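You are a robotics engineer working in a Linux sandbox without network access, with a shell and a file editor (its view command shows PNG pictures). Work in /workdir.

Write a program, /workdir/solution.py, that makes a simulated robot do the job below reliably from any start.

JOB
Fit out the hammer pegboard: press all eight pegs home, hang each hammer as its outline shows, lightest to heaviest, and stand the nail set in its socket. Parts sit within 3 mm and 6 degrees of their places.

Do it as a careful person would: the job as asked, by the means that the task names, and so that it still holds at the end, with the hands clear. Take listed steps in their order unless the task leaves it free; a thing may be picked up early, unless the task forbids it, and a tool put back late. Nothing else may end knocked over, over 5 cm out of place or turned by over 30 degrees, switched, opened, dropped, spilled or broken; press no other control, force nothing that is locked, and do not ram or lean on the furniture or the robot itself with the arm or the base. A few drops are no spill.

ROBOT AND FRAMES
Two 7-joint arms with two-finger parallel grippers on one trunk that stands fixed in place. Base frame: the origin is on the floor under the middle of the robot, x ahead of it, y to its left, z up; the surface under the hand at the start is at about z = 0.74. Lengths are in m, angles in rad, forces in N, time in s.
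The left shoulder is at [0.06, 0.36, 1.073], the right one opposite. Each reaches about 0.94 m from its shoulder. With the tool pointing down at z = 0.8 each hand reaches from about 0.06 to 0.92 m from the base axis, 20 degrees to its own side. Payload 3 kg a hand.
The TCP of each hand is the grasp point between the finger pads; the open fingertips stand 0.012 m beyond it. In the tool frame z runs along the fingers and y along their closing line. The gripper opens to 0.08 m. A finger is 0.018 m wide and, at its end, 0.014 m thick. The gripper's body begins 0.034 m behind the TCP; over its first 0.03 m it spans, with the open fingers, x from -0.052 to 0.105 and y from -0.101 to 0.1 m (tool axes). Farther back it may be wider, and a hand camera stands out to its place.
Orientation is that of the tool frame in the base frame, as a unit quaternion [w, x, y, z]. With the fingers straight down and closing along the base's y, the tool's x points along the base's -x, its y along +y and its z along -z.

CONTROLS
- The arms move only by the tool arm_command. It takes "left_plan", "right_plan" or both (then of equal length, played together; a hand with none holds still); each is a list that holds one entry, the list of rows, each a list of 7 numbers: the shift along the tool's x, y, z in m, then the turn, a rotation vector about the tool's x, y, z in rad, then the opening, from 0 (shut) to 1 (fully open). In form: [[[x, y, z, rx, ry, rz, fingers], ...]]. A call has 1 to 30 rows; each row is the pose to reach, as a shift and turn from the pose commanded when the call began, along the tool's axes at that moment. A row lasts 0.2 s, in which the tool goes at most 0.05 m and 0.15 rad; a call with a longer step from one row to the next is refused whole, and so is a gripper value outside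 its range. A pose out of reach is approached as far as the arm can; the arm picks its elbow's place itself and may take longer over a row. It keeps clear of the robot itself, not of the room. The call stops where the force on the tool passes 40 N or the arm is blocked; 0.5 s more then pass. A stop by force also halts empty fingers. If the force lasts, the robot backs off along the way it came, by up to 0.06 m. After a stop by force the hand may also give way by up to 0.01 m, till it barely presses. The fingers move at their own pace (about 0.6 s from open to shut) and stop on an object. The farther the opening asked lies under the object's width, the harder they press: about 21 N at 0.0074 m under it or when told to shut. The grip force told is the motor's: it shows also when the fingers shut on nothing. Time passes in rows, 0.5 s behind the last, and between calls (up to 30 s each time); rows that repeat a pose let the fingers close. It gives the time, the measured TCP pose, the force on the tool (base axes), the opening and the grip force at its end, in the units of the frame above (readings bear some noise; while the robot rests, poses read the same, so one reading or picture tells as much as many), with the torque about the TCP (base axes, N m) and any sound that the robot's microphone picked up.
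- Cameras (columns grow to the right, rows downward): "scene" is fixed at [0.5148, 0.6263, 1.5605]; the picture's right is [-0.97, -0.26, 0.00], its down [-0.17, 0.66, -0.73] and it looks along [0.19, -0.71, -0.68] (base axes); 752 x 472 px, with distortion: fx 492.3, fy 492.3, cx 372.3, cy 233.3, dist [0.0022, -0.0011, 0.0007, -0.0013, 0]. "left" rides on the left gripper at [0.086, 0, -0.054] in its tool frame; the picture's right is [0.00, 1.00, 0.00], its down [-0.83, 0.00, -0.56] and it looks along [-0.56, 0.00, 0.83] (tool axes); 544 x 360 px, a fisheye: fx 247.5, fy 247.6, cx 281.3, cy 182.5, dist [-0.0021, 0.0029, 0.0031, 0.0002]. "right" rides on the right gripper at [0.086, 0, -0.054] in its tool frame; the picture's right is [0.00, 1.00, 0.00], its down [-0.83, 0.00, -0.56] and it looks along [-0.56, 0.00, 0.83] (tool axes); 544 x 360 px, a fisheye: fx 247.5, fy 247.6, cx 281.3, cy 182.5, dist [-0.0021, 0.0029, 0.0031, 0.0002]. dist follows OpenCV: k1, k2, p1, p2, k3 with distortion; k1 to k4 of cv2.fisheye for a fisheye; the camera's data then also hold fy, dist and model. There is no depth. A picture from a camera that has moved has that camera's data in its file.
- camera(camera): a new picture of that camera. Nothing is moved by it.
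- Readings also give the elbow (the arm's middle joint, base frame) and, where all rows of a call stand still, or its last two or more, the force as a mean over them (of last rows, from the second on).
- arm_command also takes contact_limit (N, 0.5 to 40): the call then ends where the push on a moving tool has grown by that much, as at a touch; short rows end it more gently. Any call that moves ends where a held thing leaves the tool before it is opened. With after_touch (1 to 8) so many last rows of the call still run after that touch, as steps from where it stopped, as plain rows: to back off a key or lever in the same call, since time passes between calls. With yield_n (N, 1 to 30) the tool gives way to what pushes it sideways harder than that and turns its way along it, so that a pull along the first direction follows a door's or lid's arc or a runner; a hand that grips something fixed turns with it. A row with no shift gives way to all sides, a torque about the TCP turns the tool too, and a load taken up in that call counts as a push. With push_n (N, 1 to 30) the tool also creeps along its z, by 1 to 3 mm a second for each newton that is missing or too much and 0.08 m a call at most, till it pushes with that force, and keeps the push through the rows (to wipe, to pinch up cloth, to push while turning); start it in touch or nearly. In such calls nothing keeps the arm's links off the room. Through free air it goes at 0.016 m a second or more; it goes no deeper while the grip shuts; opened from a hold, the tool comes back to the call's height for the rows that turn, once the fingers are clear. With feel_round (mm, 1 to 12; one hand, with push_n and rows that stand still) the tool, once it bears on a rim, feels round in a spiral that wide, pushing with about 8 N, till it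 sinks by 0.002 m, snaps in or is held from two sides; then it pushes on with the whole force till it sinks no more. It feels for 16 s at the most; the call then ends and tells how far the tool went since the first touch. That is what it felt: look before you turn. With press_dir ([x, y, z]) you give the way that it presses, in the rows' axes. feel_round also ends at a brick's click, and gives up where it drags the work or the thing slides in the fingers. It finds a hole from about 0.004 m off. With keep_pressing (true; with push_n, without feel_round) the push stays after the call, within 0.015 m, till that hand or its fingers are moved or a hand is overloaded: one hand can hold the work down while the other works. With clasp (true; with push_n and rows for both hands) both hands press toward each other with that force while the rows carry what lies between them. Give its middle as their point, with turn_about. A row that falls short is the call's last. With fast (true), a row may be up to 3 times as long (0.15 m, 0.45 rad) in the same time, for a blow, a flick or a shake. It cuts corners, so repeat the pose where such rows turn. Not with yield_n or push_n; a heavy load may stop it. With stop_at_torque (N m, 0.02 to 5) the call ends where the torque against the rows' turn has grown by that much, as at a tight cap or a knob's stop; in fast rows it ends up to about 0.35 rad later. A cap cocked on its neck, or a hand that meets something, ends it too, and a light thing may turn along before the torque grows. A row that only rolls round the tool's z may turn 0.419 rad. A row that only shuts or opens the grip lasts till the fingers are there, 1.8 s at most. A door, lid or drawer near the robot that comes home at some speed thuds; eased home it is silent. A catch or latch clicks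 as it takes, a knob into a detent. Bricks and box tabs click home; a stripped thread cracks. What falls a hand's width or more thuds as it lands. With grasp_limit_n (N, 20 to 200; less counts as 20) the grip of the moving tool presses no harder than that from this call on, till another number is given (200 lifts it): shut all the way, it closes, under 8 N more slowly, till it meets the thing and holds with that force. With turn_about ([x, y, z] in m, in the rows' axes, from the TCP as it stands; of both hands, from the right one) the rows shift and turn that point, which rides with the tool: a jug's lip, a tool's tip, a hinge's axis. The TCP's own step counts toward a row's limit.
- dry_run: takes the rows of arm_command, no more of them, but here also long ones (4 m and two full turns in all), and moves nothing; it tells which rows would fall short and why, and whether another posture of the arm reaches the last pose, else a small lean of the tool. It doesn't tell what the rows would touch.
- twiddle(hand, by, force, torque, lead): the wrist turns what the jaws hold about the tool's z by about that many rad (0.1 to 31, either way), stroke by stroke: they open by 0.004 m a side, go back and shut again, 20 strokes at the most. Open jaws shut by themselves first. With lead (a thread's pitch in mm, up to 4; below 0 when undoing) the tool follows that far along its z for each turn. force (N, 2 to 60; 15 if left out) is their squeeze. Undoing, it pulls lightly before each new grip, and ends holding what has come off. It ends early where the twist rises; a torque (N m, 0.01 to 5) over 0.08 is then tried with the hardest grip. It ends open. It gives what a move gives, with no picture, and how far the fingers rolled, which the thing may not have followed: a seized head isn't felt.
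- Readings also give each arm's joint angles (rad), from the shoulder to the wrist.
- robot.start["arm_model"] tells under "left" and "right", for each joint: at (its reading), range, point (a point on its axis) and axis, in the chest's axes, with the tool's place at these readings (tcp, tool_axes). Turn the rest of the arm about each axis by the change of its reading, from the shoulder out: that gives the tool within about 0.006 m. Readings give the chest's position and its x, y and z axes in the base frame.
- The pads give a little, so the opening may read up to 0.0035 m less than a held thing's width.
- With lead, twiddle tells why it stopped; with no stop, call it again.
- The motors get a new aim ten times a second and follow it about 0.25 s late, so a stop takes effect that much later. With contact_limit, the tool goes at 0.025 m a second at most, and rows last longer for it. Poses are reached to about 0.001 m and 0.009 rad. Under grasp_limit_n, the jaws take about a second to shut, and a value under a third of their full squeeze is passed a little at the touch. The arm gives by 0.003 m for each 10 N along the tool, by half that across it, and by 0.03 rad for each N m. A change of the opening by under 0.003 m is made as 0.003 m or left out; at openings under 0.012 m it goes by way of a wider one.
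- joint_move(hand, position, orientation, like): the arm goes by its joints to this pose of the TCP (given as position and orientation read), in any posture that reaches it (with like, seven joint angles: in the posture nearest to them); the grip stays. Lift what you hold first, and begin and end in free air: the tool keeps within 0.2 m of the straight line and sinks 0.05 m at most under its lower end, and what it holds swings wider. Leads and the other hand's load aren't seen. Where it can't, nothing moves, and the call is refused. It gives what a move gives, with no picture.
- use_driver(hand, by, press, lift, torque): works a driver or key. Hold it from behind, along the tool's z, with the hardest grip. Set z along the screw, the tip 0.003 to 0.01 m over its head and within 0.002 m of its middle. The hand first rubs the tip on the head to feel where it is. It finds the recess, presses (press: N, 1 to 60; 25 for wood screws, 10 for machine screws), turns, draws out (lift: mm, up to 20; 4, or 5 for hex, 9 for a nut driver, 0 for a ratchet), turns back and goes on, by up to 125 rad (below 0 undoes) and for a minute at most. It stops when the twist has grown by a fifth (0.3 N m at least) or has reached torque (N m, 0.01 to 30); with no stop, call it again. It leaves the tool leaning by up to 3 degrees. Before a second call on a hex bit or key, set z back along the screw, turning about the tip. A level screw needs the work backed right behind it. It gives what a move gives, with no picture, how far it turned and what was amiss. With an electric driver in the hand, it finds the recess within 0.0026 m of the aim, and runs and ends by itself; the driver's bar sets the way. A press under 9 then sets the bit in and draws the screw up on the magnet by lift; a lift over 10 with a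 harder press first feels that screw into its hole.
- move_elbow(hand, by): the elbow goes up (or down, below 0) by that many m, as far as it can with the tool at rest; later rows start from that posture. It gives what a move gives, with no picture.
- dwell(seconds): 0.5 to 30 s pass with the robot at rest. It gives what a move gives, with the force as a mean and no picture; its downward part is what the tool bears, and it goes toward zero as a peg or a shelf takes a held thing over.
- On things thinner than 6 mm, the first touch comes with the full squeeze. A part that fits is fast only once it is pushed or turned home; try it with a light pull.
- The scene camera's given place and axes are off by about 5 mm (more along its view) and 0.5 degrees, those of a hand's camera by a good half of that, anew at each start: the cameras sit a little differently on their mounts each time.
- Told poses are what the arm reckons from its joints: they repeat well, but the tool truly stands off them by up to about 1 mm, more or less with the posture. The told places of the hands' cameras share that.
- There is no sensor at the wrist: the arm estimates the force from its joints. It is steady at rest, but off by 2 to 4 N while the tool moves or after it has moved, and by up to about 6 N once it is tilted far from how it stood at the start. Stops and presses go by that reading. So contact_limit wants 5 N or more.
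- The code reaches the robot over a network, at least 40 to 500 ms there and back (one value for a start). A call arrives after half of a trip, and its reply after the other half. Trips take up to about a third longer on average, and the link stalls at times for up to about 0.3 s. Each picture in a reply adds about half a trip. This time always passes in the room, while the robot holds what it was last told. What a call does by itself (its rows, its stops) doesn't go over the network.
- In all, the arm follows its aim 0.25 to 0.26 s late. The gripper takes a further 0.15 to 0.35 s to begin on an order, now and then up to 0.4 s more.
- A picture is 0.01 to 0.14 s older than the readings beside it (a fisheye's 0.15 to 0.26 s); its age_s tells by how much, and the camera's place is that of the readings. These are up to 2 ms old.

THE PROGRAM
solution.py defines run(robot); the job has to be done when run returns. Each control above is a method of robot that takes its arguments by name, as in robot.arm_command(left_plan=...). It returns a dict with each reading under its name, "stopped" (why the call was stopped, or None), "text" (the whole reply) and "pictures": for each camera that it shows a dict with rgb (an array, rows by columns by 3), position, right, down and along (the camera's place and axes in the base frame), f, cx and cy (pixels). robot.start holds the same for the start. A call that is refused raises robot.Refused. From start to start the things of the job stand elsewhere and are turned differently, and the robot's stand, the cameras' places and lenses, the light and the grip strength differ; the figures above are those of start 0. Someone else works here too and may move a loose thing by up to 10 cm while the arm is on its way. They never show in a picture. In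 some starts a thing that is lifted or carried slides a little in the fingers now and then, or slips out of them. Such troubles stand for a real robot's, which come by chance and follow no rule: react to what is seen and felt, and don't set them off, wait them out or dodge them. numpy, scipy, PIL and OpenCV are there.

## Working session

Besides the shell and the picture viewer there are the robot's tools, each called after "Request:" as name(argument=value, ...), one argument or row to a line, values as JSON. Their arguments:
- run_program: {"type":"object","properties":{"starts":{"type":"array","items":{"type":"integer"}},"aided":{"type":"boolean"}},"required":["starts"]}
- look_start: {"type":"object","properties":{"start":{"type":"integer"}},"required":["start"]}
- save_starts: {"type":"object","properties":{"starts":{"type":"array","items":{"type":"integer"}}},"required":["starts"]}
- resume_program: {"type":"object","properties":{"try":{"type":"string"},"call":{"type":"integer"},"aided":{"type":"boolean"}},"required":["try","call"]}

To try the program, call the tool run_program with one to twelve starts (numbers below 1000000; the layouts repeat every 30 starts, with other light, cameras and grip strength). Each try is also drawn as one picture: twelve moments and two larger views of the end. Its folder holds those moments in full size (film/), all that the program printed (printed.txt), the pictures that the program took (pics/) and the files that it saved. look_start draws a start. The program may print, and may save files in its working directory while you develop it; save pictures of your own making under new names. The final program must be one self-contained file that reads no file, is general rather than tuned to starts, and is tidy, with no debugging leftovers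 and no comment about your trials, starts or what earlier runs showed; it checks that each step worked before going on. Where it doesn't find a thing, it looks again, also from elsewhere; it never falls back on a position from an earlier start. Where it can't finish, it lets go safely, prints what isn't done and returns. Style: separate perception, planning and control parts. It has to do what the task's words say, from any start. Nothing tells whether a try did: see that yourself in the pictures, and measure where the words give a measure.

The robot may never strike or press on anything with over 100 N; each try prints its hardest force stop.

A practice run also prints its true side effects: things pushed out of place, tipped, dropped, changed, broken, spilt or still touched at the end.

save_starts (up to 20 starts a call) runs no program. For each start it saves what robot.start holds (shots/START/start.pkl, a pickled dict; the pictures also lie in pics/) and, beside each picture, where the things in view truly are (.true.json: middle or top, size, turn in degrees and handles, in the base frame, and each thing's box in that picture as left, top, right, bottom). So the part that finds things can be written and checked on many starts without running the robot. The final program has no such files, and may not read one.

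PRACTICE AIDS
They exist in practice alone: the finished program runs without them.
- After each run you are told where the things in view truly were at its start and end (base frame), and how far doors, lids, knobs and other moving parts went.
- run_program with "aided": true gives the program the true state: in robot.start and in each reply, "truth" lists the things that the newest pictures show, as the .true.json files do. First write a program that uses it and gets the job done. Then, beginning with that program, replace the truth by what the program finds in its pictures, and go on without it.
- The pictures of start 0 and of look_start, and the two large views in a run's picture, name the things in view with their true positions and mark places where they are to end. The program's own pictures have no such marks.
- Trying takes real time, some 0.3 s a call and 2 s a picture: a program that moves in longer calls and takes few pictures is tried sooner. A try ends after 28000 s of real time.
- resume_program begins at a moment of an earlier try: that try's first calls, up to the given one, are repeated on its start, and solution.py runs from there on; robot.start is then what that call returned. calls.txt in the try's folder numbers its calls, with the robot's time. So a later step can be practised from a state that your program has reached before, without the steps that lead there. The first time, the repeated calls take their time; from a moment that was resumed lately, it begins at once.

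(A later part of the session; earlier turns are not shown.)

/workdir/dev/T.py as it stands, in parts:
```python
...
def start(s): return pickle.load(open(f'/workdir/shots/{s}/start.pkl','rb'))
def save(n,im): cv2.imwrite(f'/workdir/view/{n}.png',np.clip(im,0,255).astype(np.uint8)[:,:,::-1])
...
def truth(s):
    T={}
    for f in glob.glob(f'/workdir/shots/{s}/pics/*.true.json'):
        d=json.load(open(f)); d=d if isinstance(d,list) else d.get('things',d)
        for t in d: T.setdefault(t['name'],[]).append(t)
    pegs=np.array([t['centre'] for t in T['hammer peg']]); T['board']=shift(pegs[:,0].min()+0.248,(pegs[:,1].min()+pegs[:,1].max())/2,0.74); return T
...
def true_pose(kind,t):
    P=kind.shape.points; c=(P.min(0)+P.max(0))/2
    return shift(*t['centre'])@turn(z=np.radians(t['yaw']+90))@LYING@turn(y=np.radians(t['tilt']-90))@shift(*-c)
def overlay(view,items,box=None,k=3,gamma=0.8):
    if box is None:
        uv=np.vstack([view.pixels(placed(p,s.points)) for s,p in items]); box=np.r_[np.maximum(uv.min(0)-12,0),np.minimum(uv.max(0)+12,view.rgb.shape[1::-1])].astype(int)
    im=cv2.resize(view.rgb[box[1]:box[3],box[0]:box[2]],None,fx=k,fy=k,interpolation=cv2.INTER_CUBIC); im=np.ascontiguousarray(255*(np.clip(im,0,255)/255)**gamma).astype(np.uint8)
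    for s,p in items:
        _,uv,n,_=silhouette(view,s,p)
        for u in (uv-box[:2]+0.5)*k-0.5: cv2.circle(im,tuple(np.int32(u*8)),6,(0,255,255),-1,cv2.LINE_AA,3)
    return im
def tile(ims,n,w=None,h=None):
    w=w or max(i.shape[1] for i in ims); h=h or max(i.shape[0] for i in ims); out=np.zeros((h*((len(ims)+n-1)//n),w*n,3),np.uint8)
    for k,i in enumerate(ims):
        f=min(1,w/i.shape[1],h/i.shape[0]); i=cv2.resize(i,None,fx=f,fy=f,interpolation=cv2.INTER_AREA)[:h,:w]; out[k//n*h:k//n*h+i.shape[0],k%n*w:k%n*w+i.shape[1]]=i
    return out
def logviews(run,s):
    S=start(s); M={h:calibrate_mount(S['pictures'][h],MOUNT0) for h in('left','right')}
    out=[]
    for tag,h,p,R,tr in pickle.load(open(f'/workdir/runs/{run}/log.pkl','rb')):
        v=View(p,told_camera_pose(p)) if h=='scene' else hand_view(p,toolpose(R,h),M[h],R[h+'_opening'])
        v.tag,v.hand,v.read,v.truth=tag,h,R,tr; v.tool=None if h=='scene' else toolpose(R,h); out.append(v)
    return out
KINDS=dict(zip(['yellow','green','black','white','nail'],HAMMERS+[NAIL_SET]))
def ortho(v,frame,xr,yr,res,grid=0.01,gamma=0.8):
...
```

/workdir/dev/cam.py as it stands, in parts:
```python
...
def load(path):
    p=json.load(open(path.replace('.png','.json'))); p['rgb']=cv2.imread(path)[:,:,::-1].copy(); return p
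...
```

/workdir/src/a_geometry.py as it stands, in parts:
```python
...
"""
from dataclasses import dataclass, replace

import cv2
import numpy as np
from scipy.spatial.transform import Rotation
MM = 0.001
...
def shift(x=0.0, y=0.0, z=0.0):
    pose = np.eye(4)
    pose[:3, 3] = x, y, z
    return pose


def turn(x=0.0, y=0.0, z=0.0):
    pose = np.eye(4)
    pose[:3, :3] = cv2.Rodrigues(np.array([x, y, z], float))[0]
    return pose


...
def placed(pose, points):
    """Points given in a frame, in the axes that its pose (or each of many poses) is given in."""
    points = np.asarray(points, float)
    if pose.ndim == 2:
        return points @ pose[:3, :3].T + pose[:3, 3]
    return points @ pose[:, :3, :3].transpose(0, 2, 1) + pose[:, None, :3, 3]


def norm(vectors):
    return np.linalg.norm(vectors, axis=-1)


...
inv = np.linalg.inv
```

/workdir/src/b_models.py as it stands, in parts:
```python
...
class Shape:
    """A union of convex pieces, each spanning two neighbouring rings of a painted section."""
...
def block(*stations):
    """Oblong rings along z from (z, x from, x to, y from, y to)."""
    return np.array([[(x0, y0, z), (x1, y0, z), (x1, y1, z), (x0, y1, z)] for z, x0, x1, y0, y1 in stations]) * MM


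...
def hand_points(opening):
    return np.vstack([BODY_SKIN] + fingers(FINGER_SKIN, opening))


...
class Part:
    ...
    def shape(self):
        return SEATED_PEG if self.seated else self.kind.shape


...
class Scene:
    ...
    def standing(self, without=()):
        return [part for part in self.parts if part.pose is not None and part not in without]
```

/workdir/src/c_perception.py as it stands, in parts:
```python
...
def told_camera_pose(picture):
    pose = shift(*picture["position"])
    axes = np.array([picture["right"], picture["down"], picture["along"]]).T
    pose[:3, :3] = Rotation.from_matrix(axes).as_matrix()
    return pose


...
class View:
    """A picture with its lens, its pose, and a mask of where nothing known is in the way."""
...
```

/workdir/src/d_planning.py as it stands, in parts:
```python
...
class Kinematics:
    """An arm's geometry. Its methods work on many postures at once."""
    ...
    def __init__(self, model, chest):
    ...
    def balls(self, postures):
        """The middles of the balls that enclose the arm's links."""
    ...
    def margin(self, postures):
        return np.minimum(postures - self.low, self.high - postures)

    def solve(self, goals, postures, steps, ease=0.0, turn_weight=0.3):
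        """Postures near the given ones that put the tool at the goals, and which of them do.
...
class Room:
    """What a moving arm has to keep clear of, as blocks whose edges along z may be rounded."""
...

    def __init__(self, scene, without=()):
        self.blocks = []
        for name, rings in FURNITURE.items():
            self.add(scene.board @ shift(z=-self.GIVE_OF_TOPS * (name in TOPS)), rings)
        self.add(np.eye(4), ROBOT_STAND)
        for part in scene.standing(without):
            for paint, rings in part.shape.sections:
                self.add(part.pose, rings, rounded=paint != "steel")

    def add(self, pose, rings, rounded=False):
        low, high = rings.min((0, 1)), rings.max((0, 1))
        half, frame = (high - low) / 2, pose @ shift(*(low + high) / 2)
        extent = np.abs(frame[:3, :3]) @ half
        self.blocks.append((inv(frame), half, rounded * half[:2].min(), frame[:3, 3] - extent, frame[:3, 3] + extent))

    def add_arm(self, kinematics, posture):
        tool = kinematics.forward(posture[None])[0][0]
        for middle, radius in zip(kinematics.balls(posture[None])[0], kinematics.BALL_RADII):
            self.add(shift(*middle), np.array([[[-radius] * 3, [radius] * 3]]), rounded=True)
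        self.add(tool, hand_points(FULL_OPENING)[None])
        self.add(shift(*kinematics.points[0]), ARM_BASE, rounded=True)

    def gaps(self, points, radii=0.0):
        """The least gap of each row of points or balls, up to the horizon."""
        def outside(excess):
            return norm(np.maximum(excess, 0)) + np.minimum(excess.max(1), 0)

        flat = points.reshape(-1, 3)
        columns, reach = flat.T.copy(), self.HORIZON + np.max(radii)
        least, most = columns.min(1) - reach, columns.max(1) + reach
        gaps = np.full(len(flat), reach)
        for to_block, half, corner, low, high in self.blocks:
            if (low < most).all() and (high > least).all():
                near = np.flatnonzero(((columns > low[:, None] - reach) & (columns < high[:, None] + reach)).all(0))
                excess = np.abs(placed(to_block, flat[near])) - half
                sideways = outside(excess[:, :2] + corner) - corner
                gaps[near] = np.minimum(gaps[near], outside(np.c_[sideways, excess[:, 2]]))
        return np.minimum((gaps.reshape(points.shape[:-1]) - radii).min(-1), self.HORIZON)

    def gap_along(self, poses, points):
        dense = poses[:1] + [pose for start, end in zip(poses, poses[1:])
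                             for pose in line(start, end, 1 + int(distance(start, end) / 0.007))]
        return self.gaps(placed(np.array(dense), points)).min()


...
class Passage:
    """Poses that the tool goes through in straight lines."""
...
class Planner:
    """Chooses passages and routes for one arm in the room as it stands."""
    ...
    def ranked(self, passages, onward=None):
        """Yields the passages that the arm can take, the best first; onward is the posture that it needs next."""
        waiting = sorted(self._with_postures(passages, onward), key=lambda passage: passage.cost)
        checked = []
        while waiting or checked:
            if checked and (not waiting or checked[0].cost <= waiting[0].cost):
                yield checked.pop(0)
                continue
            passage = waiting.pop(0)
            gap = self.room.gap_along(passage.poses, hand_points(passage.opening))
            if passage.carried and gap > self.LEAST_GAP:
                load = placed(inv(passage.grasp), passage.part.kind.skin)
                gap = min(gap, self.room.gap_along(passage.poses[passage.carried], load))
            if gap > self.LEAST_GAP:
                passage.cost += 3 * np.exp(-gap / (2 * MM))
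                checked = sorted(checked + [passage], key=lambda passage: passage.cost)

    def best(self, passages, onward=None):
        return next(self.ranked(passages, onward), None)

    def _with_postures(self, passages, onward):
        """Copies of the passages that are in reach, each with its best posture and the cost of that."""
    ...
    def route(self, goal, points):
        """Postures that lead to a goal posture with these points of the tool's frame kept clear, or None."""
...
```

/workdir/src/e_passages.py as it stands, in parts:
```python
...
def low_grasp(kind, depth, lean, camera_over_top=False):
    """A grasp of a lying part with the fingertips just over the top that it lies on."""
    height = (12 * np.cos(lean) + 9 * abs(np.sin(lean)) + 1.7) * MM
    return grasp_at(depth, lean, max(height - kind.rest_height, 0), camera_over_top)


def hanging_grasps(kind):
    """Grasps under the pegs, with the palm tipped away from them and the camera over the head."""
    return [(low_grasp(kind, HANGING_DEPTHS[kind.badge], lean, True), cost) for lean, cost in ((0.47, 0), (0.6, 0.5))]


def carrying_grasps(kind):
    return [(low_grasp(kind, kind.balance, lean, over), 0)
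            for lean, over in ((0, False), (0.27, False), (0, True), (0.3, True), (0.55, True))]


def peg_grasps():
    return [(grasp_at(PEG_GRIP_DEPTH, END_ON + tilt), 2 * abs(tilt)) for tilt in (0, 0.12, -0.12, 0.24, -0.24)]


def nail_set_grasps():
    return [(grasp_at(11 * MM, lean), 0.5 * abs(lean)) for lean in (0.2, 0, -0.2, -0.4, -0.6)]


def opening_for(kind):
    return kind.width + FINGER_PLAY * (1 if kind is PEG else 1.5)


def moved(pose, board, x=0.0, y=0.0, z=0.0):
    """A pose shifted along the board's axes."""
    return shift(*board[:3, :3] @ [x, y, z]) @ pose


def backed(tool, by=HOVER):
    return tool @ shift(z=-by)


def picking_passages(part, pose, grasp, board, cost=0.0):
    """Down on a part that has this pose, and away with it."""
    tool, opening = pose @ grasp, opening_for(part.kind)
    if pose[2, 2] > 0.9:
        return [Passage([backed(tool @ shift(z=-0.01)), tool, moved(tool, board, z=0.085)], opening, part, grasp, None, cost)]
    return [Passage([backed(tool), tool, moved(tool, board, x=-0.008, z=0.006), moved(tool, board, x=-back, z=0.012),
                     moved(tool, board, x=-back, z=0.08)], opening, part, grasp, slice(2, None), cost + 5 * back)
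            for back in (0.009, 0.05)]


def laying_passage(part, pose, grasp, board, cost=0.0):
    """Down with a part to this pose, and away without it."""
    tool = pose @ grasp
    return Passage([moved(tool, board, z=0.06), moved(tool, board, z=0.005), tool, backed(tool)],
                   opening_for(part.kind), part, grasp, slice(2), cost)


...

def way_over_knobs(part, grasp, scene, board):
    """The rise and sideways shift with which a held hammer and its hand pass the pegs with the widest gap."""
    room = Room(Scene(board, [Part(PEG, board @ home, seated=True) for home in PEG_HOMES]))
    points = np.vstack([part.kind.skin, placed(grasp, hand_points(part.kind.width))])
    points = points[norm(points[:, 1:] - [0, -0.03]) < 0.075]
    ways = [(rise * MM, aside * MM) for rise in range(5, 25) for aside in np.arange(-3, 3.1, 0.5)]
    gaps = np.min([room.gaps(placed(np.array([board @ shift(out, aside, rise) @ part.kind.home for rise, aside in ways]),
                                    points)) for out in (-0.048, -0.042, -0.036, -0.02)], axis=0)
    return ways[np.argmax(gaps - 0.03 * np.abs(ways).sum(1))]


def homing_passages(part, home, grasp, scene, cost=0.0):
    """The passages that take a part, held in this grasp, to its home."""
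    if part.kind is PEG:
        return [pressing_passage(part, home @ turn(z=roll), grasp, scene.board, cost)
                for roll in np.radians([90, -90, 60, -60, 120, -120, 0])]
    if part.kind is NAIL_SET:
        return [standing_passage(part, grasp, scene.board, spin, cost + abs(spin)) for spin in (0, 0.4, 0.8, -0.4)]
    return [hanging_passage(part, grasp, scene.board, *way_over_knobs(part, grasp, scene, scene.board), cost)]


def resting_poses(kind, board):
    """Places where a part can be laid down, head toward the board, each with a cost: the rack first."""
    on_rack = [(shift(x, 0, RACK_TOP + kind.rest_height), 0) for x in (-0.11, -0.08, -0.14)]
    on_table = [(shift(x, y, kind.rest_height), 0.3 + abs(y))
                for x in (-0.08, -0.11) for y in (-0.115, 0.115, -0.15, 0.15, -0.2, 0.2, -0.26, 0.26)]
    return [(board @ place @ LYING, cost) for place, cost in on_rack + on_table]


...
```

```bash
cd /workdir; python3 - <<'EOF'
p='/workdir/src/d_planning.py'; s=open(p).read()
s=s.replace('''    def __init__(self, scene, without=()):
        self.blocks = []''','''    def __init__(self, scene):
        self.blocks = []''')
s=s.replace('''        for part in scene.standing(without):
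            for paint, rings in part.shape.sections:
                self.add(part.pose, rings, rounded=paint != "steel")

    def add(self, pose, rings, rounded=False):''','''        for part in scene.standing():
            for paint, rings in part.shape.sections:
                self.add(part.pose, rings, paint != "steel", part)

    def add(self, pose, rings, rounded=False, owner=None):''')
s=s.replace('''        self.blocks.append((inv(frame), half, rounded * half[:2].min(), frame[:3, 3] - extent, frame[:3, 3] + extent))''',
'''        corner = rounded * half[:2].min()
        self.blocks.append((inv(frame), half, corner, frame[:3, 3] - extent, frame[:3, 3] + extent, owner))''')
s=s.replace('''    def gaps(self, points, radii=0.0):''','''    def gaps(self, points, radii=0.0, without=None):''')
s=s.replace('''        for to_block, half, corner, low, high in self.blocks:
            if (low < most).all() and (high > least).all():''','''        for to_block, half, corner, low, high, owner in self.blocks:
            if (low < most).all() and (high > least).all() and not (owner and owner is without):''')
s=s.replace('''    def gap_along(self, poses, points):''','''    def gap_along(self, poses, points, without):''')
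s=s.replace('''        return self.gaps(placed(np.array(dense), points)).min()''','''        return self.gaps(placed(np.array(dense), points), without=without).min()''')
s=s.replace("hand_points(passage.opening))","hand_points(passage.opening), passage.part)")
s=s.replace("passage.poses[passage.carried], load))","passage.poses[passage.carried], load, passage.part))")
open(p,'w').write(s)
p='/workdir/src/e_passages.py'; s=open(p).read()
a=s.index("def picking_passages"); b=s.index("def laying_passage")
s=s[:a]+'''def picking_passages(part, pose, grasp, board, cost=0.0):
    """Down on a part that has this pose, and away with it: straight up, or out from under what hangs over it."""
    tool, opening = pose @ grasp, opening_for(part.kind)
    if pose[2, 2] > 0.9:
        spun = [pose @ turn(z=angle) @ grasp for angle in np.radians(np.arange(0, 360, 45))]
        return [Passage([backed(tool, 0.08), tool, moved(tool, board, z=0.085)], opening, part, grasp, None, cost)
                for tool in spun]
    lifts = (((0, 10), (0, 20), (0, 80)), ((-8, 6), (-10, 20), (-10, 80)), ((-8, 6), (-50, 15), (-50, 80)))
    return [Passage([backed(tool), tool] + [moved(tool, board, x * MM, 0, z * MM) for x, z in lift],
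                    opening, part, grasp, slice(2, None), cost + 0.1 * index) for index, lift in enumerate(lifts)]


'''+s[b:]
a=s.index("def way_over_knobs"); b=s.index("def homing_passages")
s=s[:a]+'''def way_over_knobs(part, grasp):
    """The rise and sideways shift with which a held hammer and its hand pass the pegs with the widest gap."""
    points = placed(part.kind.home, np.vstack([part.kind.skin, placed(grasp, hand_points(part.kind.width))]))
    points = points[points[:, 0] > -PEG_STANDS_OUT - 0.01]
    knobs = HOLES[np.argsort(abs(HOLES[:, 1] - part.kind.home[1, 3]))[:2], 1:]
    ways = np.mgrid[-3:3.1:0.5, 5:25].reshape(2, -1).T * MM
    gaps = norm(points[:, None, None, 1:] + ways[:, None] - knobs).min((0, 2))
    aside, rise = ways[np.argmax(gaps - 0.03 * np.abs(ways).sum(1))]
    return rise, aside


'''+s[b:]
s=s.replace("*way_over_knobs(part, grasp, scene, scene.board)","*way_over_knobs(part, grasp)")
s=s.replace("def homing_passages(part, home, grasp, scene, cost=0.0)","def homing_passages(part, home, grasp, board, cost=0.0)").replace("scene.board","board")
s+='''

def grasps_for(part):
    """The grasps in which a part can go home, each with a cost."""
    if part.kind is PEG:
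        return peg_grasps()
    return nail_set_grasps() if part.kind is NAIL_SET else hanging_grasps(part.kind)


def best_homings(planners, part, home, board):
    """Yields arms with the best passage home for each grasp, the best first."""
    passages = [passage for grasp, cost in grasps_for(part) for passage in homing_passages(part, home, grasp, board, cost)]
    seen = set()
    for arm, passage in merge(*[zip(repeat(arm), planner.ranked(passages)) for arm, planner in planners.items()],
                              key=lambda choice: choice[1].cost):
        if (arm, id(passage.grasp)) not in seen:
            seen.add((arm, id(passage.grasp)))
            yield arm, passage


def plan_fetch(planners, parts, home, board):
    """An arm and its passage to pick one of these parts in a grasp that takes it home, or None."""
    for arm, homing in best_homings(planners, parts[0], home, board):
        picks = [pick for part in parts for pick in picking_passages(part, part.pose, homing.grasp, board)]
        pick = planners[arm].best(picks, homing.posture)
        if pick:
            return arm, pick


def plan_relay(planners, part, home, board):
    """An arm, its passage to pick a part, and a pose to lay it in from where it can be fetched; or None."""
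    for taker, homing in best_homings(planners, part, home, board):
        retakes = [picking_passages(part, pose, homing.grasp, board, cost)[0]
                   for pose, cost in resting_poses(part.kind, board)]
        for retake in planners[taker].ranked(retakes, homing.posture):
            rest = retake.poses[1] @ inv(homing.grasp)
            layings = [laying_passage(part, rest, grasp, board, cost) for grasp, cost in carrying_grasps(part.kind)]
            choices = []
            for arm, planner in planners.items():
                picks = [pick for laying in planner.ranked(layings)
                         for pick in picking_passages(part, part.pose, laying.grasp, board, laying.cost)]
                choices += [(arm, pick, rest) for pick in islice(planner.ranked(picks), 1)]
            if choices:
                return min(choices, key=lambda choice: choice[1].cost)
'''
open(p,'w').write(s)
p='/workdir/src/a_geometry.py'; s=open(p).read()
s=s.replace("from dataclasses import dataclass, replace\n","from dataclasses import dataclass, replace\nfrom heapq import merge\nfrom itertools import islice, repeat\n")
open(p,'w').write(s)
EOF
cat > dev/q3.py <<'EOF'
exec(open('/workdir/dev/T.py').read())
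def true_scene(s):
    T=truth(s); b=T['board']; parts=[Part(PEG,b@p) for p in RACK_PLACES]
    for key,k in KINDS.items():
        t=[T[n][0] for n in T if key in n][0]; parts.append(Part(k,true_pose(k,t)))
    return Scene(b,parts)
def sim(s):
    S=start(s); K={h:Kinematics(S['arm_model'][h],S['chest position']) for h in('left','right')}
    Q={h:np.array(S[h+'_joint angles']) for h in K}
    PK={h:K[h].solve((shift(0.35,0.5*(1 if h=='left' else -1),1.2)@turn(y=np.pi))[None],Q[h][None],30,0.6)[0][0] for h in K}
    sc=true_scene(s); o=f'{s}:'; t0=time.time(); Q=dict(PK)
    def planners():
        P={}
        for h in K:
            r=Room(sc); g='left' if h=='right' else 'right'; r.add_arm(K[g],PK[g]); P[h]=Planner(K[h],Q[h],r)
        return P
    def go(h,p,load=None):
        g='left' if h=='right' else 'right'
        bad=''
        if norm(Q[g]-PK[g])>0.01:
            if planners()[g].route(PK[g],hand_points(0.04)) is None: bad+='!park'
            Q[g]=PK[g]
        pts=hand_points(p.opening)
        if load: pts=np.vstack([pts,placed(inv(p.grasp),load.kind.skin)])
        r=planners()[h].route(p.posture,pts)
        if r is None: bad+='!route'
        q=p.posture[None]
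        for T in p.poses: q=K[h].solve(T[None],q,6)[0]
        Q[h]=q[0]; return bad
    def finish(h,pick,home):
        part=pick.part; bad=go(h,pick); part.pose=None
        p=planners()[h].best(homing_passages(part,home,pick.grasp,sc.board))
        if not p: return 'NOHOME'
        bad+=go(h,p,part); part.pose=sc.board@home; part.home=home; part.seated=part.kind is PEG
        return f'{h[0]}{pick.cost:.1f}/{p.cost:.1f}{bad}'
    for home in PEG_HOMES:
        pl=plan_fetch(planners(),[p for p in sc.parts if p.kind is PEG and p.home is None],home,sc.board)
        o+=' '+(finish(*pl,home) if pl else 'NONE')
    for part in sc.parts[8:]:
        home=part.kind.home; o+=f' | {part.kind.badge}'
        pl=plan_fetch(planners(),[part],home,sc.board)
        if not pl:
            r=plan_relay(planners(),part,home,sc.board)
            if not r: o+=' NORELAY'; continue
            h,pick,rest=r; bad=go(h,pick); part.pose=None
            p=planners()[h].best([laying_passage(part,rest,pick.grasp,sc.board)]); bad+=go(h,p,part); part.pose=rest
            o+=f' relay {h[0]}{pick.cost:.1f}{bad} {((inv(sc.board)@rest)[:2,3]*1000).round()}'
            pl=plan_fetch(planners(),[part],home,sc.board)
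        o+=' '+(finish(*pl,home) if pl else 'NONE')
    return o+f' {time.time()-t0:.0f}s'
if __name__=='__main__':
    from multiprocessing import Pool
    with Pool(2) as P:
        for o in P.imap(sim,[int(a) for a in sys.argv[1:]]): print(o,flush=True)
EOF
OMP_NUM_THREADS=1 python3 dev/q3.py 0 15 16 23 11 18
```

```text
0: l0.6/0.5 l0.5/0.5 l0.7/0.3 l0.5/0.3 l0.6/0.4 r0.5/0.6 r1.5/0.6 r0.9/1.0 | yellow relay r1.3 [-140.    0.] l0.8/0.8 | green NORELAY | black relay l1.3 [-140.    0.] NONE | white r1.9/1.2 | red NORELAY 41s
15: l0.7/0.4 l0.8/0.4 l1.1/0.4 r0.5/0.4 r0.7/0.6 r0.7/0.5 r1.6/0.5 r0.8/0.8 | yellow relay r1.3 [-140.    0.] l0.9/0.8 | green NORELAY | black relay l1.4 [-140.    0.] NONE | white relay l2.7 [-110.  150.] r0.9/1.2 | red NORELAY 29s
16: l0.6/0.6 l0.8/0.5 l0.7/0.5 l0.5/0.6 l0.7/0.3 l0.5/0.4 NONE NONE | yellow NORELAY | green NORELAY | black l1.1/1.6 | white NORELAY | red NORELAY 32s
23: l0.6/0.6 l0.8/0.6 l0.6/0.5 l0.6/0.6 l0.7/0.3 l0.5/0.3 l0.5/0.3 l0.4/0.5 | yellow l1.1/0.9 | green relay r1.1 [-140.    0.] l0.8/1.2 | black l1.1/1.6 | white l1.4/1.6 | red NORELAY 25s
11: r0.5/0.4 r0.4/0.3 r0.6/0.3 r0.5/0.4 r0.7/0.6 r0.6/0.5 r0.6/0.5 r0.6/0.8 | yellow r1.1/1.0 | green r1.0/1.3 | black relay l1.3 [-140.    0.] NONE | white r1.7/1.2 | red NORELAY 27s
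18: l0.6/0.6 l0.8/0.5 l0.7/0.5 l0.5/0.6 l0.7/0.3 l0.5/0.4 NONE NONE | yellow l1.2/0.9 | green relay r1.5 [-140.    0.] l0.8/1.9 | black l1.1/1.6 | white relay l1.4 [-140.    0.] r0.8/0.8 | red NORELAY 31s
```

```bash
cd /workdir; cat > dev/q4.py <<'EOF'
import sys; sys.argv=['x']
__name__='x'
exec(open('/workdir/dev/q3.py').read())
s=0; S=start(s); sc=true_scene(s); part=sc.parts[-1]
K={h:Kinematics(S['arm_model'][h],S['chest position']) for h in('left','right')}
R=Room(sc)
for g,c in nail_set_grasps():
    print([(round(R.gap_along(p.poses,hand_points(p.opening),part)*1000,1),round(R.gap_along(p.poses[2:],placed(inv(g),part.kind.skin),part)*1000,1)) for p in picking_passages(part,part.pose,g,sc.board)])
for p,h in zip(sc.parts,PEG_HOMES): p.pose=sc.board@h; p.seated=True
for part in sc.parts[8:]:
    R=Room(sc)
    for g,c in grasps_for(part):
        for p in homing_passages(part,part.kind.home,g,sc.board):
            print(part.kind.badge,round(R.gap_along(p.poses,hand_points(p.opening),part)*1000,1),round(R.gap_along(p.poses[p.carried],placed(inv(g),part.kind.skin),part)*1000,1),part.kind is not NAIL_SET and np.array(way_over_knobs(part,g))*1000,
              [[round(x.cost,2) for x in Planner(K[h],np.array(S[h+'_joint angles']),R)._with_postures([p],None)] for h in K])
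    part.pose=sc.board@part.kind.home
EOF
python3 dev/q4.py
```

```text
[(np.float64(-4.8), np.float64(5.6)), (np.float64(-4.8), np.float64(1.5)), (np.float64(-4.8), np.float64(1.5))]
[(np.float64(0.0), np.float64(5.6)), (np.float64(0.0), np.float64(1.5)), (np.float64(0.0), np.float64(1.5))]
[(np.float64(-4.8), np.float64(5.6)), (np.float64(-4.8), np.float64(1.5)), (np.float64(-4.8), np.float64(1.5))]
[(np.float64(-5.0), np.float64(5.6)), (np.float64(-5.0), np.float64(1.5)), (np.float64(-5.0), np.float64(1.5))]
[(np.float64(-5.7), np.float64(5.6)), (np.float64(-5.7), np.float64(1.5)), (np.float64(-5.7), np.float64(1.5))]
yellow 5.7 4.1 [9.  0.5] [[np.float64(0.36)], []]
yellow 4.9 4.1 [9.  0.5] [[], []]
green 3.8 2.9 [17.  0.] [[np.float64(0.53)], [np.float64(0.55)]]
green 3.1 2.9 [17.  0.] [[], []]
black 3.5 2.8 [19.  2.] [[], [np.float64(0.83)]]
black 2.7 2.8 [19.  2.] [[], []]
white 3.3 3.6 [8.  0.5] [[], [np.float64(0.56)]]
white 3.5 3.0 [7. 0.] [[], []]
red 2.1 6.0 False [[], [np.float64(0.87)]]
red 4.0 6.0 False [[], [np.float64(1.05)]]
red -2.1 6.0 False [[], [np.float64(1.71)]]
red -4.6 6.0 False [[], [np.float64(0.92)]]
red -2.1 6.0 False [[], []]
red 4.2 6.0 False [[], [np.float64(1.09)]]
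red -0.2 6.0 False [[], [np.float64(1.17)]]
red -3.8 6.0 False [[], [np.float64(0.96)]]
red -4.6 6.0 False [[], []]
red 4.7 6.0 False [[], [np.float64(1.02)]]
red -2.1 6.0 False [[], [np.float64(1.15)]]
red -5.1 6.0 False [[], [np.float64(1.03)]]
red -4.9 6.0 False [[], [np.float64(1.14)]]
red 2.6 6.0 False [[], [np.float64(0.84)]]
red -6.3 6.0 False [[], [np.float64(1.13)]]
red -10.2 6.0 False [[], [np.float64(1.16)]]
red -4.4 6.0 False [[], [np.float64(0.51)]]
red 0.5 6.0 False [[], [np.float64(0.74)]]
red -11.2 6.0 False [[], [np.float64(1.11)]]
red -14.6 6.0 False [[], [np.float64(1.47)]]
```

```bash
cd /workdir; cat > dev/q5.py <<'EOF'
import sys; sys.argv=['x']
__name__='x'
exec(open('/workdir/dev/q3.py').read())
rng=np.random.default_rng(1)
for s in (0,16,15):
  S=start(s); sc=true_scene(s)
  K={h:Kinematics(S['arm_model'][h],S['chest position']) for h in('left','right')}
  for p,h in zip(sc.parts,PEG_HOMES): p.pose=sc.board@h; p.seated=True
  for part in sc.parts[8:12]:
    R=Room(sc)
    for lean in (0.2,0.33,0.47):
        g=low_grasp(part.kind,HANGING_DEPTHS[part.kind.badge],lean,True)
        p=homing_passages(part,part.kind.home,g,sc.board)[0]; o=f'{s} {part.kind.badge} {lean} gap {R.gap_along(p.poses,hand_points(p.opening),part)*1000:.1f}'
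        for h,k in K.items():
            n=300; q=rng.uniform([-0.6, -0.3, -1.3, 1, -2.6, 0, -3.3],[1.6, 1.5, 1, 2.4, 2.6, 1.4, 1.8], (n, 7))
            q,ok=k.solve(np.tile(p.poses[0],(n,1,1)),q,24,0.6); M=[];G=[]; q0=q
            for T in p.poses:
                q,o2=k.solve(np.tile(T,(n,1,1)),q,5); ok&=o2; M.append(k.margin(q).min(1)); G.append(R.gaps(k.balls(q),k.BALL_RADII))
            M=np.array(M);G=np.array(G); good=ok&(M.min(0)>0.06)&(G.min(0)>0.01)
            if ok.any():
                i=np.argmax(np.where(ok,np.minimum(M.min(0)/10,G.min(0)),-9)); o+=f'\n    {h} ok {ok.sum()} good {good.sum()} {q0[i].round(2)} M {M[:,i].round(2)} G {(G[:,i]*1000).round()}'
        print(o)
    part.pose=sc.board@part.kind.home
EOF
python3 dev/q5.py; python3 - <<'EOF'
exec(open('/workdir/dev/T.py').read())
for s in (0,1,2,15,16,23):
    T=truth(s); b=T['board'][:3,3]
    print(s,[(n,((np.array(T[n][0]['centre'])-b)*1000).round().tolist(),T[n][0]['size']) for n in T if n!='board' and 'hammer' not in n and 'nail set' not in n])
EOF
```

```text
0 yellow 0.2 gap 3.6
    left ok 185 good 178 [ 1.47  0.99 -1.11  2.04 -2.36  0.87  0.31] M [0.5  0.49 0.51 0.52 0.52 0.52] G [40. 40. 40. 40. 40. 40.]
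0 yellow 0.33 gap 6.2
    left ok 216 good 216 [ 1.22  0.77 -0.8   2.07 -2.43  1.23  0.13] M [0.44 0.42 0.42 0.43 0.43 0.45] G [40. 40. 40. 40. 40. 40.]
0 yellow 0.47 gap 5.7
    left ok 223 good 221 [ 1.49  1.21 -1.1   2.   -2.12  1.09  0.36] M [0.52 0.48 0.4  0.39 0.39 0.4 ] G [40. 40. 40. 40. 40. 38.]
0 green 0.2 gap 3.9
    left ok 190 good 147 [ 1.52  1.1  -1.1   1.82 -2.08  0.73  0.09] M [0.63 0.58 0.48 0.45 0.45 0.51] G [40. 40. 40. 40. 40. 40.]
    right ok 211 good 160 [ 1.53  1.14 -1.1   1.72 -1.96  0.69 -0.02] M [0.58 0.54 0.43 0.41 0.4  0.46] G [40. 40. 40. 40. 40. 40.]
0 green 0.33 gap 3.9
    left ok 231 good 228 [ 0.97  0.72 -0.38  1.88 -2.4   1.31 -0.19] M [0.46 0.44 0.44 0.44 0.44 0.46] G [40. 40. 40. 40. 40. 40.]
    right ok 224 good 224 [ 1.11  0.81 -0.5   1.77 -2.28  1.23 -0.2 ] M [0.59 0.57 0.59 0.59 0.58 0.59] G [40. 40. 40. 40. 40. 40.]
0 green 0.47 gap 3.8
    left ok 241 good 241 [-1.61 -1.26  2.05  1.79 -1.93  1.    0.12] M [0.47 0.42 0.33 0.31 0.3  0.32] G [40. 40. 40. 35. 32. 24.]
    right ok 237 good 141 [ 1.54  1.3  -1.1   1.69 -1.84  0.95  0.03] M [0.42 0.38 0.29 0.26 0.26 0.28] G [40. 40. 40. 35. 32. 24.]
0 black 0.2 gap -0.8
    left ok 233 good 73 [ 0.59  0.85  0.23  1.54 -2.44  1.3  -0.62] M [0.42 0.39 0.19 0.12 0.11 0.38] G [40. 40. 40. 40. 40. 40.]
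    right ok 188 good 176 [ 1.53  1.11 -1.17  1.99 -2.28  0.78  0.35] M [0.58 0.57 0.5  0.47 0.47 0.52] G [40. 40. 40. 40. 40. 40.]
0 black 0.33 gap 1.4
    right ok 229 good 229 [ 1.17  0.75 -0.71  2.05 -2.43  1.25  0.07] M [0.44 0.42 0.42 0.43 0.43 0.45] G [40. 40. 40. 40. 40. 40.]
0 black 0.47 gap 3.5
    right ok 229 good 229 [-0.64  1.29  1.09  2.06  2.66  1.63 -0.98] M [0.2  0.19 0.17 0.19 0.19 0.23] G [40. 40. 40. 39. 36. 16.]
0 white 0.2 gap 3.4
    right ok 185 good 178 [-1.67 -1.23  1.91  2.14 -2.48  0.87  0.7 ] M [0.39 0.37 0.38 0.39 0.39 0.41] G [40. 40. 40. 40. 40. 40.]
0 white 0.33 gap 4.4
    right ok 224 good 222 [ 1.41  1.16 -1.13  2.15 -2.38  1.07  0.58] M [0.49 0.47 0.46 0.45 0.45 0.47] G [40. 40. 40. 40. 40. 40.]
0 white 0.47 gap 3.3
    right ok 224 good 224 [-0.97  1.31  1.1   2.17  2.48  1.48 -0.91] M [0.38 0.36 0.34 0.34 0.34 0.33] G [40. 40. 40. 40. 40. 26.]
16 yellow 0.2 gap 3.6
    left ok 176 good 149 [ 1.28  1.21 -1.22  2.01 -2.59  0.89  0.73] M [0.27 0.27 0.3  0.31 0.32 0.31] G [40. 40. 40. 40. 40. 40.]
16 yellow 0.33 gap 6.2
    left ok 204 good 196 [ 1.25  1.22 -1.16  2.01 -2.46  1.04  0.65] M [0.4  0.39 0.4  0.4  0.39 0.42] G [40. 40. 40. 40. 40. 40.]
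16 yellow 0.47 gap 5.7
    left ok 225 good 225 [-0.94  1.23  1.08  2.03  2.54  1.39 -0.77] M [0.33 0.31 0.31 0.32 0.32 0.36] G [40. 40. 40. 40. 40. 31.]
16 green 0.2 gap 3.9
    left ok 194 good 185 [ 1.36  1.16 -1.16  1.89 -2.4   0.78  0.47] M [0.46 0.46 0.44 0.41 0.41 0.46] G [40. 40. 40. 40. 40. 40.]
16 green 0.33 gap 3.9
    left ok 230 good 226 [ 1.16  0.92 -0.88  1.93 -2.45  1.12  0.24] M [0.42 0.41 0.43 0.45 0.45 0.45] G [40. 40. 40. 40. 40. 40.]
16 green 0.47 gap 3.8
    left ok 216 good 0 [-0.61  1.14  0.97  1.96  2.76  1.56 -0.77] M [0.1  0.1  0.11 0.12 0.12 0.15] G [40. 40. 40. 37. 34.  3.]
16 black 0.2 gap -0.8
    left ok 208 good 139 [ 1.33  1.07 -0.99  1.67 -2.16  0.75  0.05] M [0.66 0.59 0.43 0.4  0.4  0.5 ] G [40. 40. 40. 40. 40. 40.]
    right ok 212 good 159 [ 0.49  0.8   0.17  1.6  -2.54  1.21 -0.51] M [0.32 0.3  0.19 0.16 0.15 0.29] G [40. 40. 40. 40. 40. 40.]
16 black 0.33 gap 1.4
    left ok 212 good 211 [ 1.2   0.98 -0.79  1.69 -2.23  1.04 -0.02] M [0.63 0.63 0.45 0.42 0.41 0.54] G [40. 40. 40. 40. 40. 40.]
    right ok 158 good 67 [-0.3   1.54  1.26  1.61  2.76  1.43 -1.18] M [0.1  0.1  0.1  0.09 0.08 0.11] G [40. 40. 40. 40. 40. 40.]
16 black 0.47 gap 3.5
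    left ok 220 good 220 [-0.41  1.45  1.15  1.72  2.65  1.52 -1.05] M [0.21 0.2  0.19 0.16 0.16 0.17] G [40. 40. 40. 39. 36. 16.]
16 white 0.2 gap 3.4
    right ok 211 good 207 [ 1.35  1.1  -1.05  1.78 -2.26  0.77  0.22] M [0.6  0.57 0.44 0.44 0.43 0.51] G [40. 40. 40. 40. 40. 40.]
16 white 0.33 gap 4.4
    right ok 215 good 215 [ 1.24  1.02 -0.89  1.79 -2.28  1.04  0.14] M [0.58 0.58 0.48 0.47 0.46 0.55] G [40. 40. 40. 40. 40. 40.]
16 white 0.47 gap 3.3
    right ok 229 good 229 [ 1.32  1.21 -0.99  1.75 -2.12  1.09  0.21] M [0.52 0.47 0.34 0.33 0.33 0.37] G [40. 40. 40. 40. 40. 26.]
15 yellow 0.2 gap 3.6
    left ok 213 good 136 [ 0.98  0.74 -0.58  1.83 -2.46  1.03 -0.07] M [0.4  0.4  0.45 0.45 0.45 0.42] G [40. 40. 40. 40. 40. 40.]
15 yellow 0.33 gap 6.2
    left ok 212 good 211 [ 1.18  0.93 -0.81  1.8  -2.33  1.08  0.07] M [0.53 0.53 0.53 0.52 0.52 0.56] G [40. 40. 40. 40. 40. 40.]
15 yellow 0.47 gap 5.7
    left ok 226 good 226 [ 1.29  1.13 -0.95  1.76 -2.16  1.12  0.17] M [0.59 0.53 0.39 0.38 0.38 0.43] G [40. 40. 40. 40. 40. 38.]
15 green 0.2 gap 3.9
    left ok 214 good 140 [ 0.46  0.8   0.19  1.62 -2.56  1.22 -0.51] M [0.31 0.28 0.23 0.2  0.19 0.27] G [40. 40. 40. 40. 40. 40.]
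    right ok 199 good 135 [ 1.32  1.06 -0.98  1.66 -2.15  0.76  0.03] M [0.67 0.6  0.42 0.41 0.4  0.51] G [40. 40. 40. 40. 40. 40.]
15 green 0.33 gap 3.9
    left ok 226 good 149 [ 0.59  0.84  0.05  1.6  -2.56  1.33 -0.42] M [0.31 0.28 0.18 0.12 0.11 0.28] G [40. 40. 40. 40. 40. 40.]
    right ok 221 good 219 [ 1.09  0.9  -0.63  1.7  -2.31  1.12 -0.09] M [0.55 0.55 0.44 0.42 0.42 0.58] G [40. 40. 40. 40. 40. 40.]
15 green 0.47 gap 3.8
    right ok 232 good 0 [-0.41  1.48  1.17  1.71  2.63  1.51 -1.07] M [0.23 0.22 0.17 0.15 0.14 0.16] G [40. 40. 40. 36. 33.  0.]
15 black 0.2 gap -0.8
    right ok 160 good 154 [ 1.36  1.14 -1.15  1.89 -2.4   0.79  0.44] M [0.46 0.47 0.45 0.42 0.42 0.48] G [40. 40. 40. 40. 40. 40.]
15 black 0.33 gap 1.4
    right ok 209 good 207 [ 1.32  1.12 -1.07  1.9  -2.32  0.98  0.37] M [0.54 0.53 0.45 0.42 0.42 0.47] G [40. 40. 40. 40. 40. 40.]
15 black 0.47 gap 3.5
    right ok 207 good 207 [ 1.41  1.43 -1.21  1.85 -2.07  0.94  0.48] M [0.3  0.28 0.23 0.21 0.2  0.2 ] G [40. 40. 40. 39. 36. 16.]
15 white 0.2 gap 3.4
    right ok 179 good 163 [ 1.27  1.23 -1.2   2.01 -2.58  0.92  0.74] M [0.29 0.28 0.31 0.32 0.32 0.32] G [40. 40. 40. 40. 40. 40.]
15 white 0.33 gap 4.4
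    right ok 226 good 221 [ 1.21  1.2  -1.12  2.01 -2.47  1.09  0.63] M [0.39 0.39 0.4  0.4  0.4  0.42] G [40. 40. 40. 40. 40. 40.]
15 white 0.47 gap 3.3
    right ok 230 good 229 [-0.88  1.15  0.99  2.03  2.58  1.45 -0.69] M [0.28 0.27 0.27 0.27 0.27 0.31] G [40. 40. 40. 40. 40. 26.]
0 []
1 []
2 []
15 []
16 []
23 []
```

```bash
cd /workdir; cat > dev/q6.py <<'EOF'
exec(open('/workdir/dev/T.py').read())
V=[v for v in logviews('011_start3',3) if v.tag.startswith('nail')]; b=truth(3)['board']
ims=[overlay(v,[(Shape(('a',FURNITURE['cradle'])),b),(Shape(('a',block((0, -330, 0, -700, -465), (50, -330, 0, -700, -465)))),b)],box=np.array([0,0,544,360]),k=1.4) for v in V]
for s in (0,23,7,16):
    S=start(s); p=S['pictures']['scene']; v=View(p,told_camera_pose(p)); ims.append(ortho(v,truth(s)['board'],(-0.4,0.05),(-0.9,-0.25),0.00086,0.05))
save('a',tile(ims,2,760,510)[:1530])
EOF
python3 dev/q6.py
```

```text
(no output)
```

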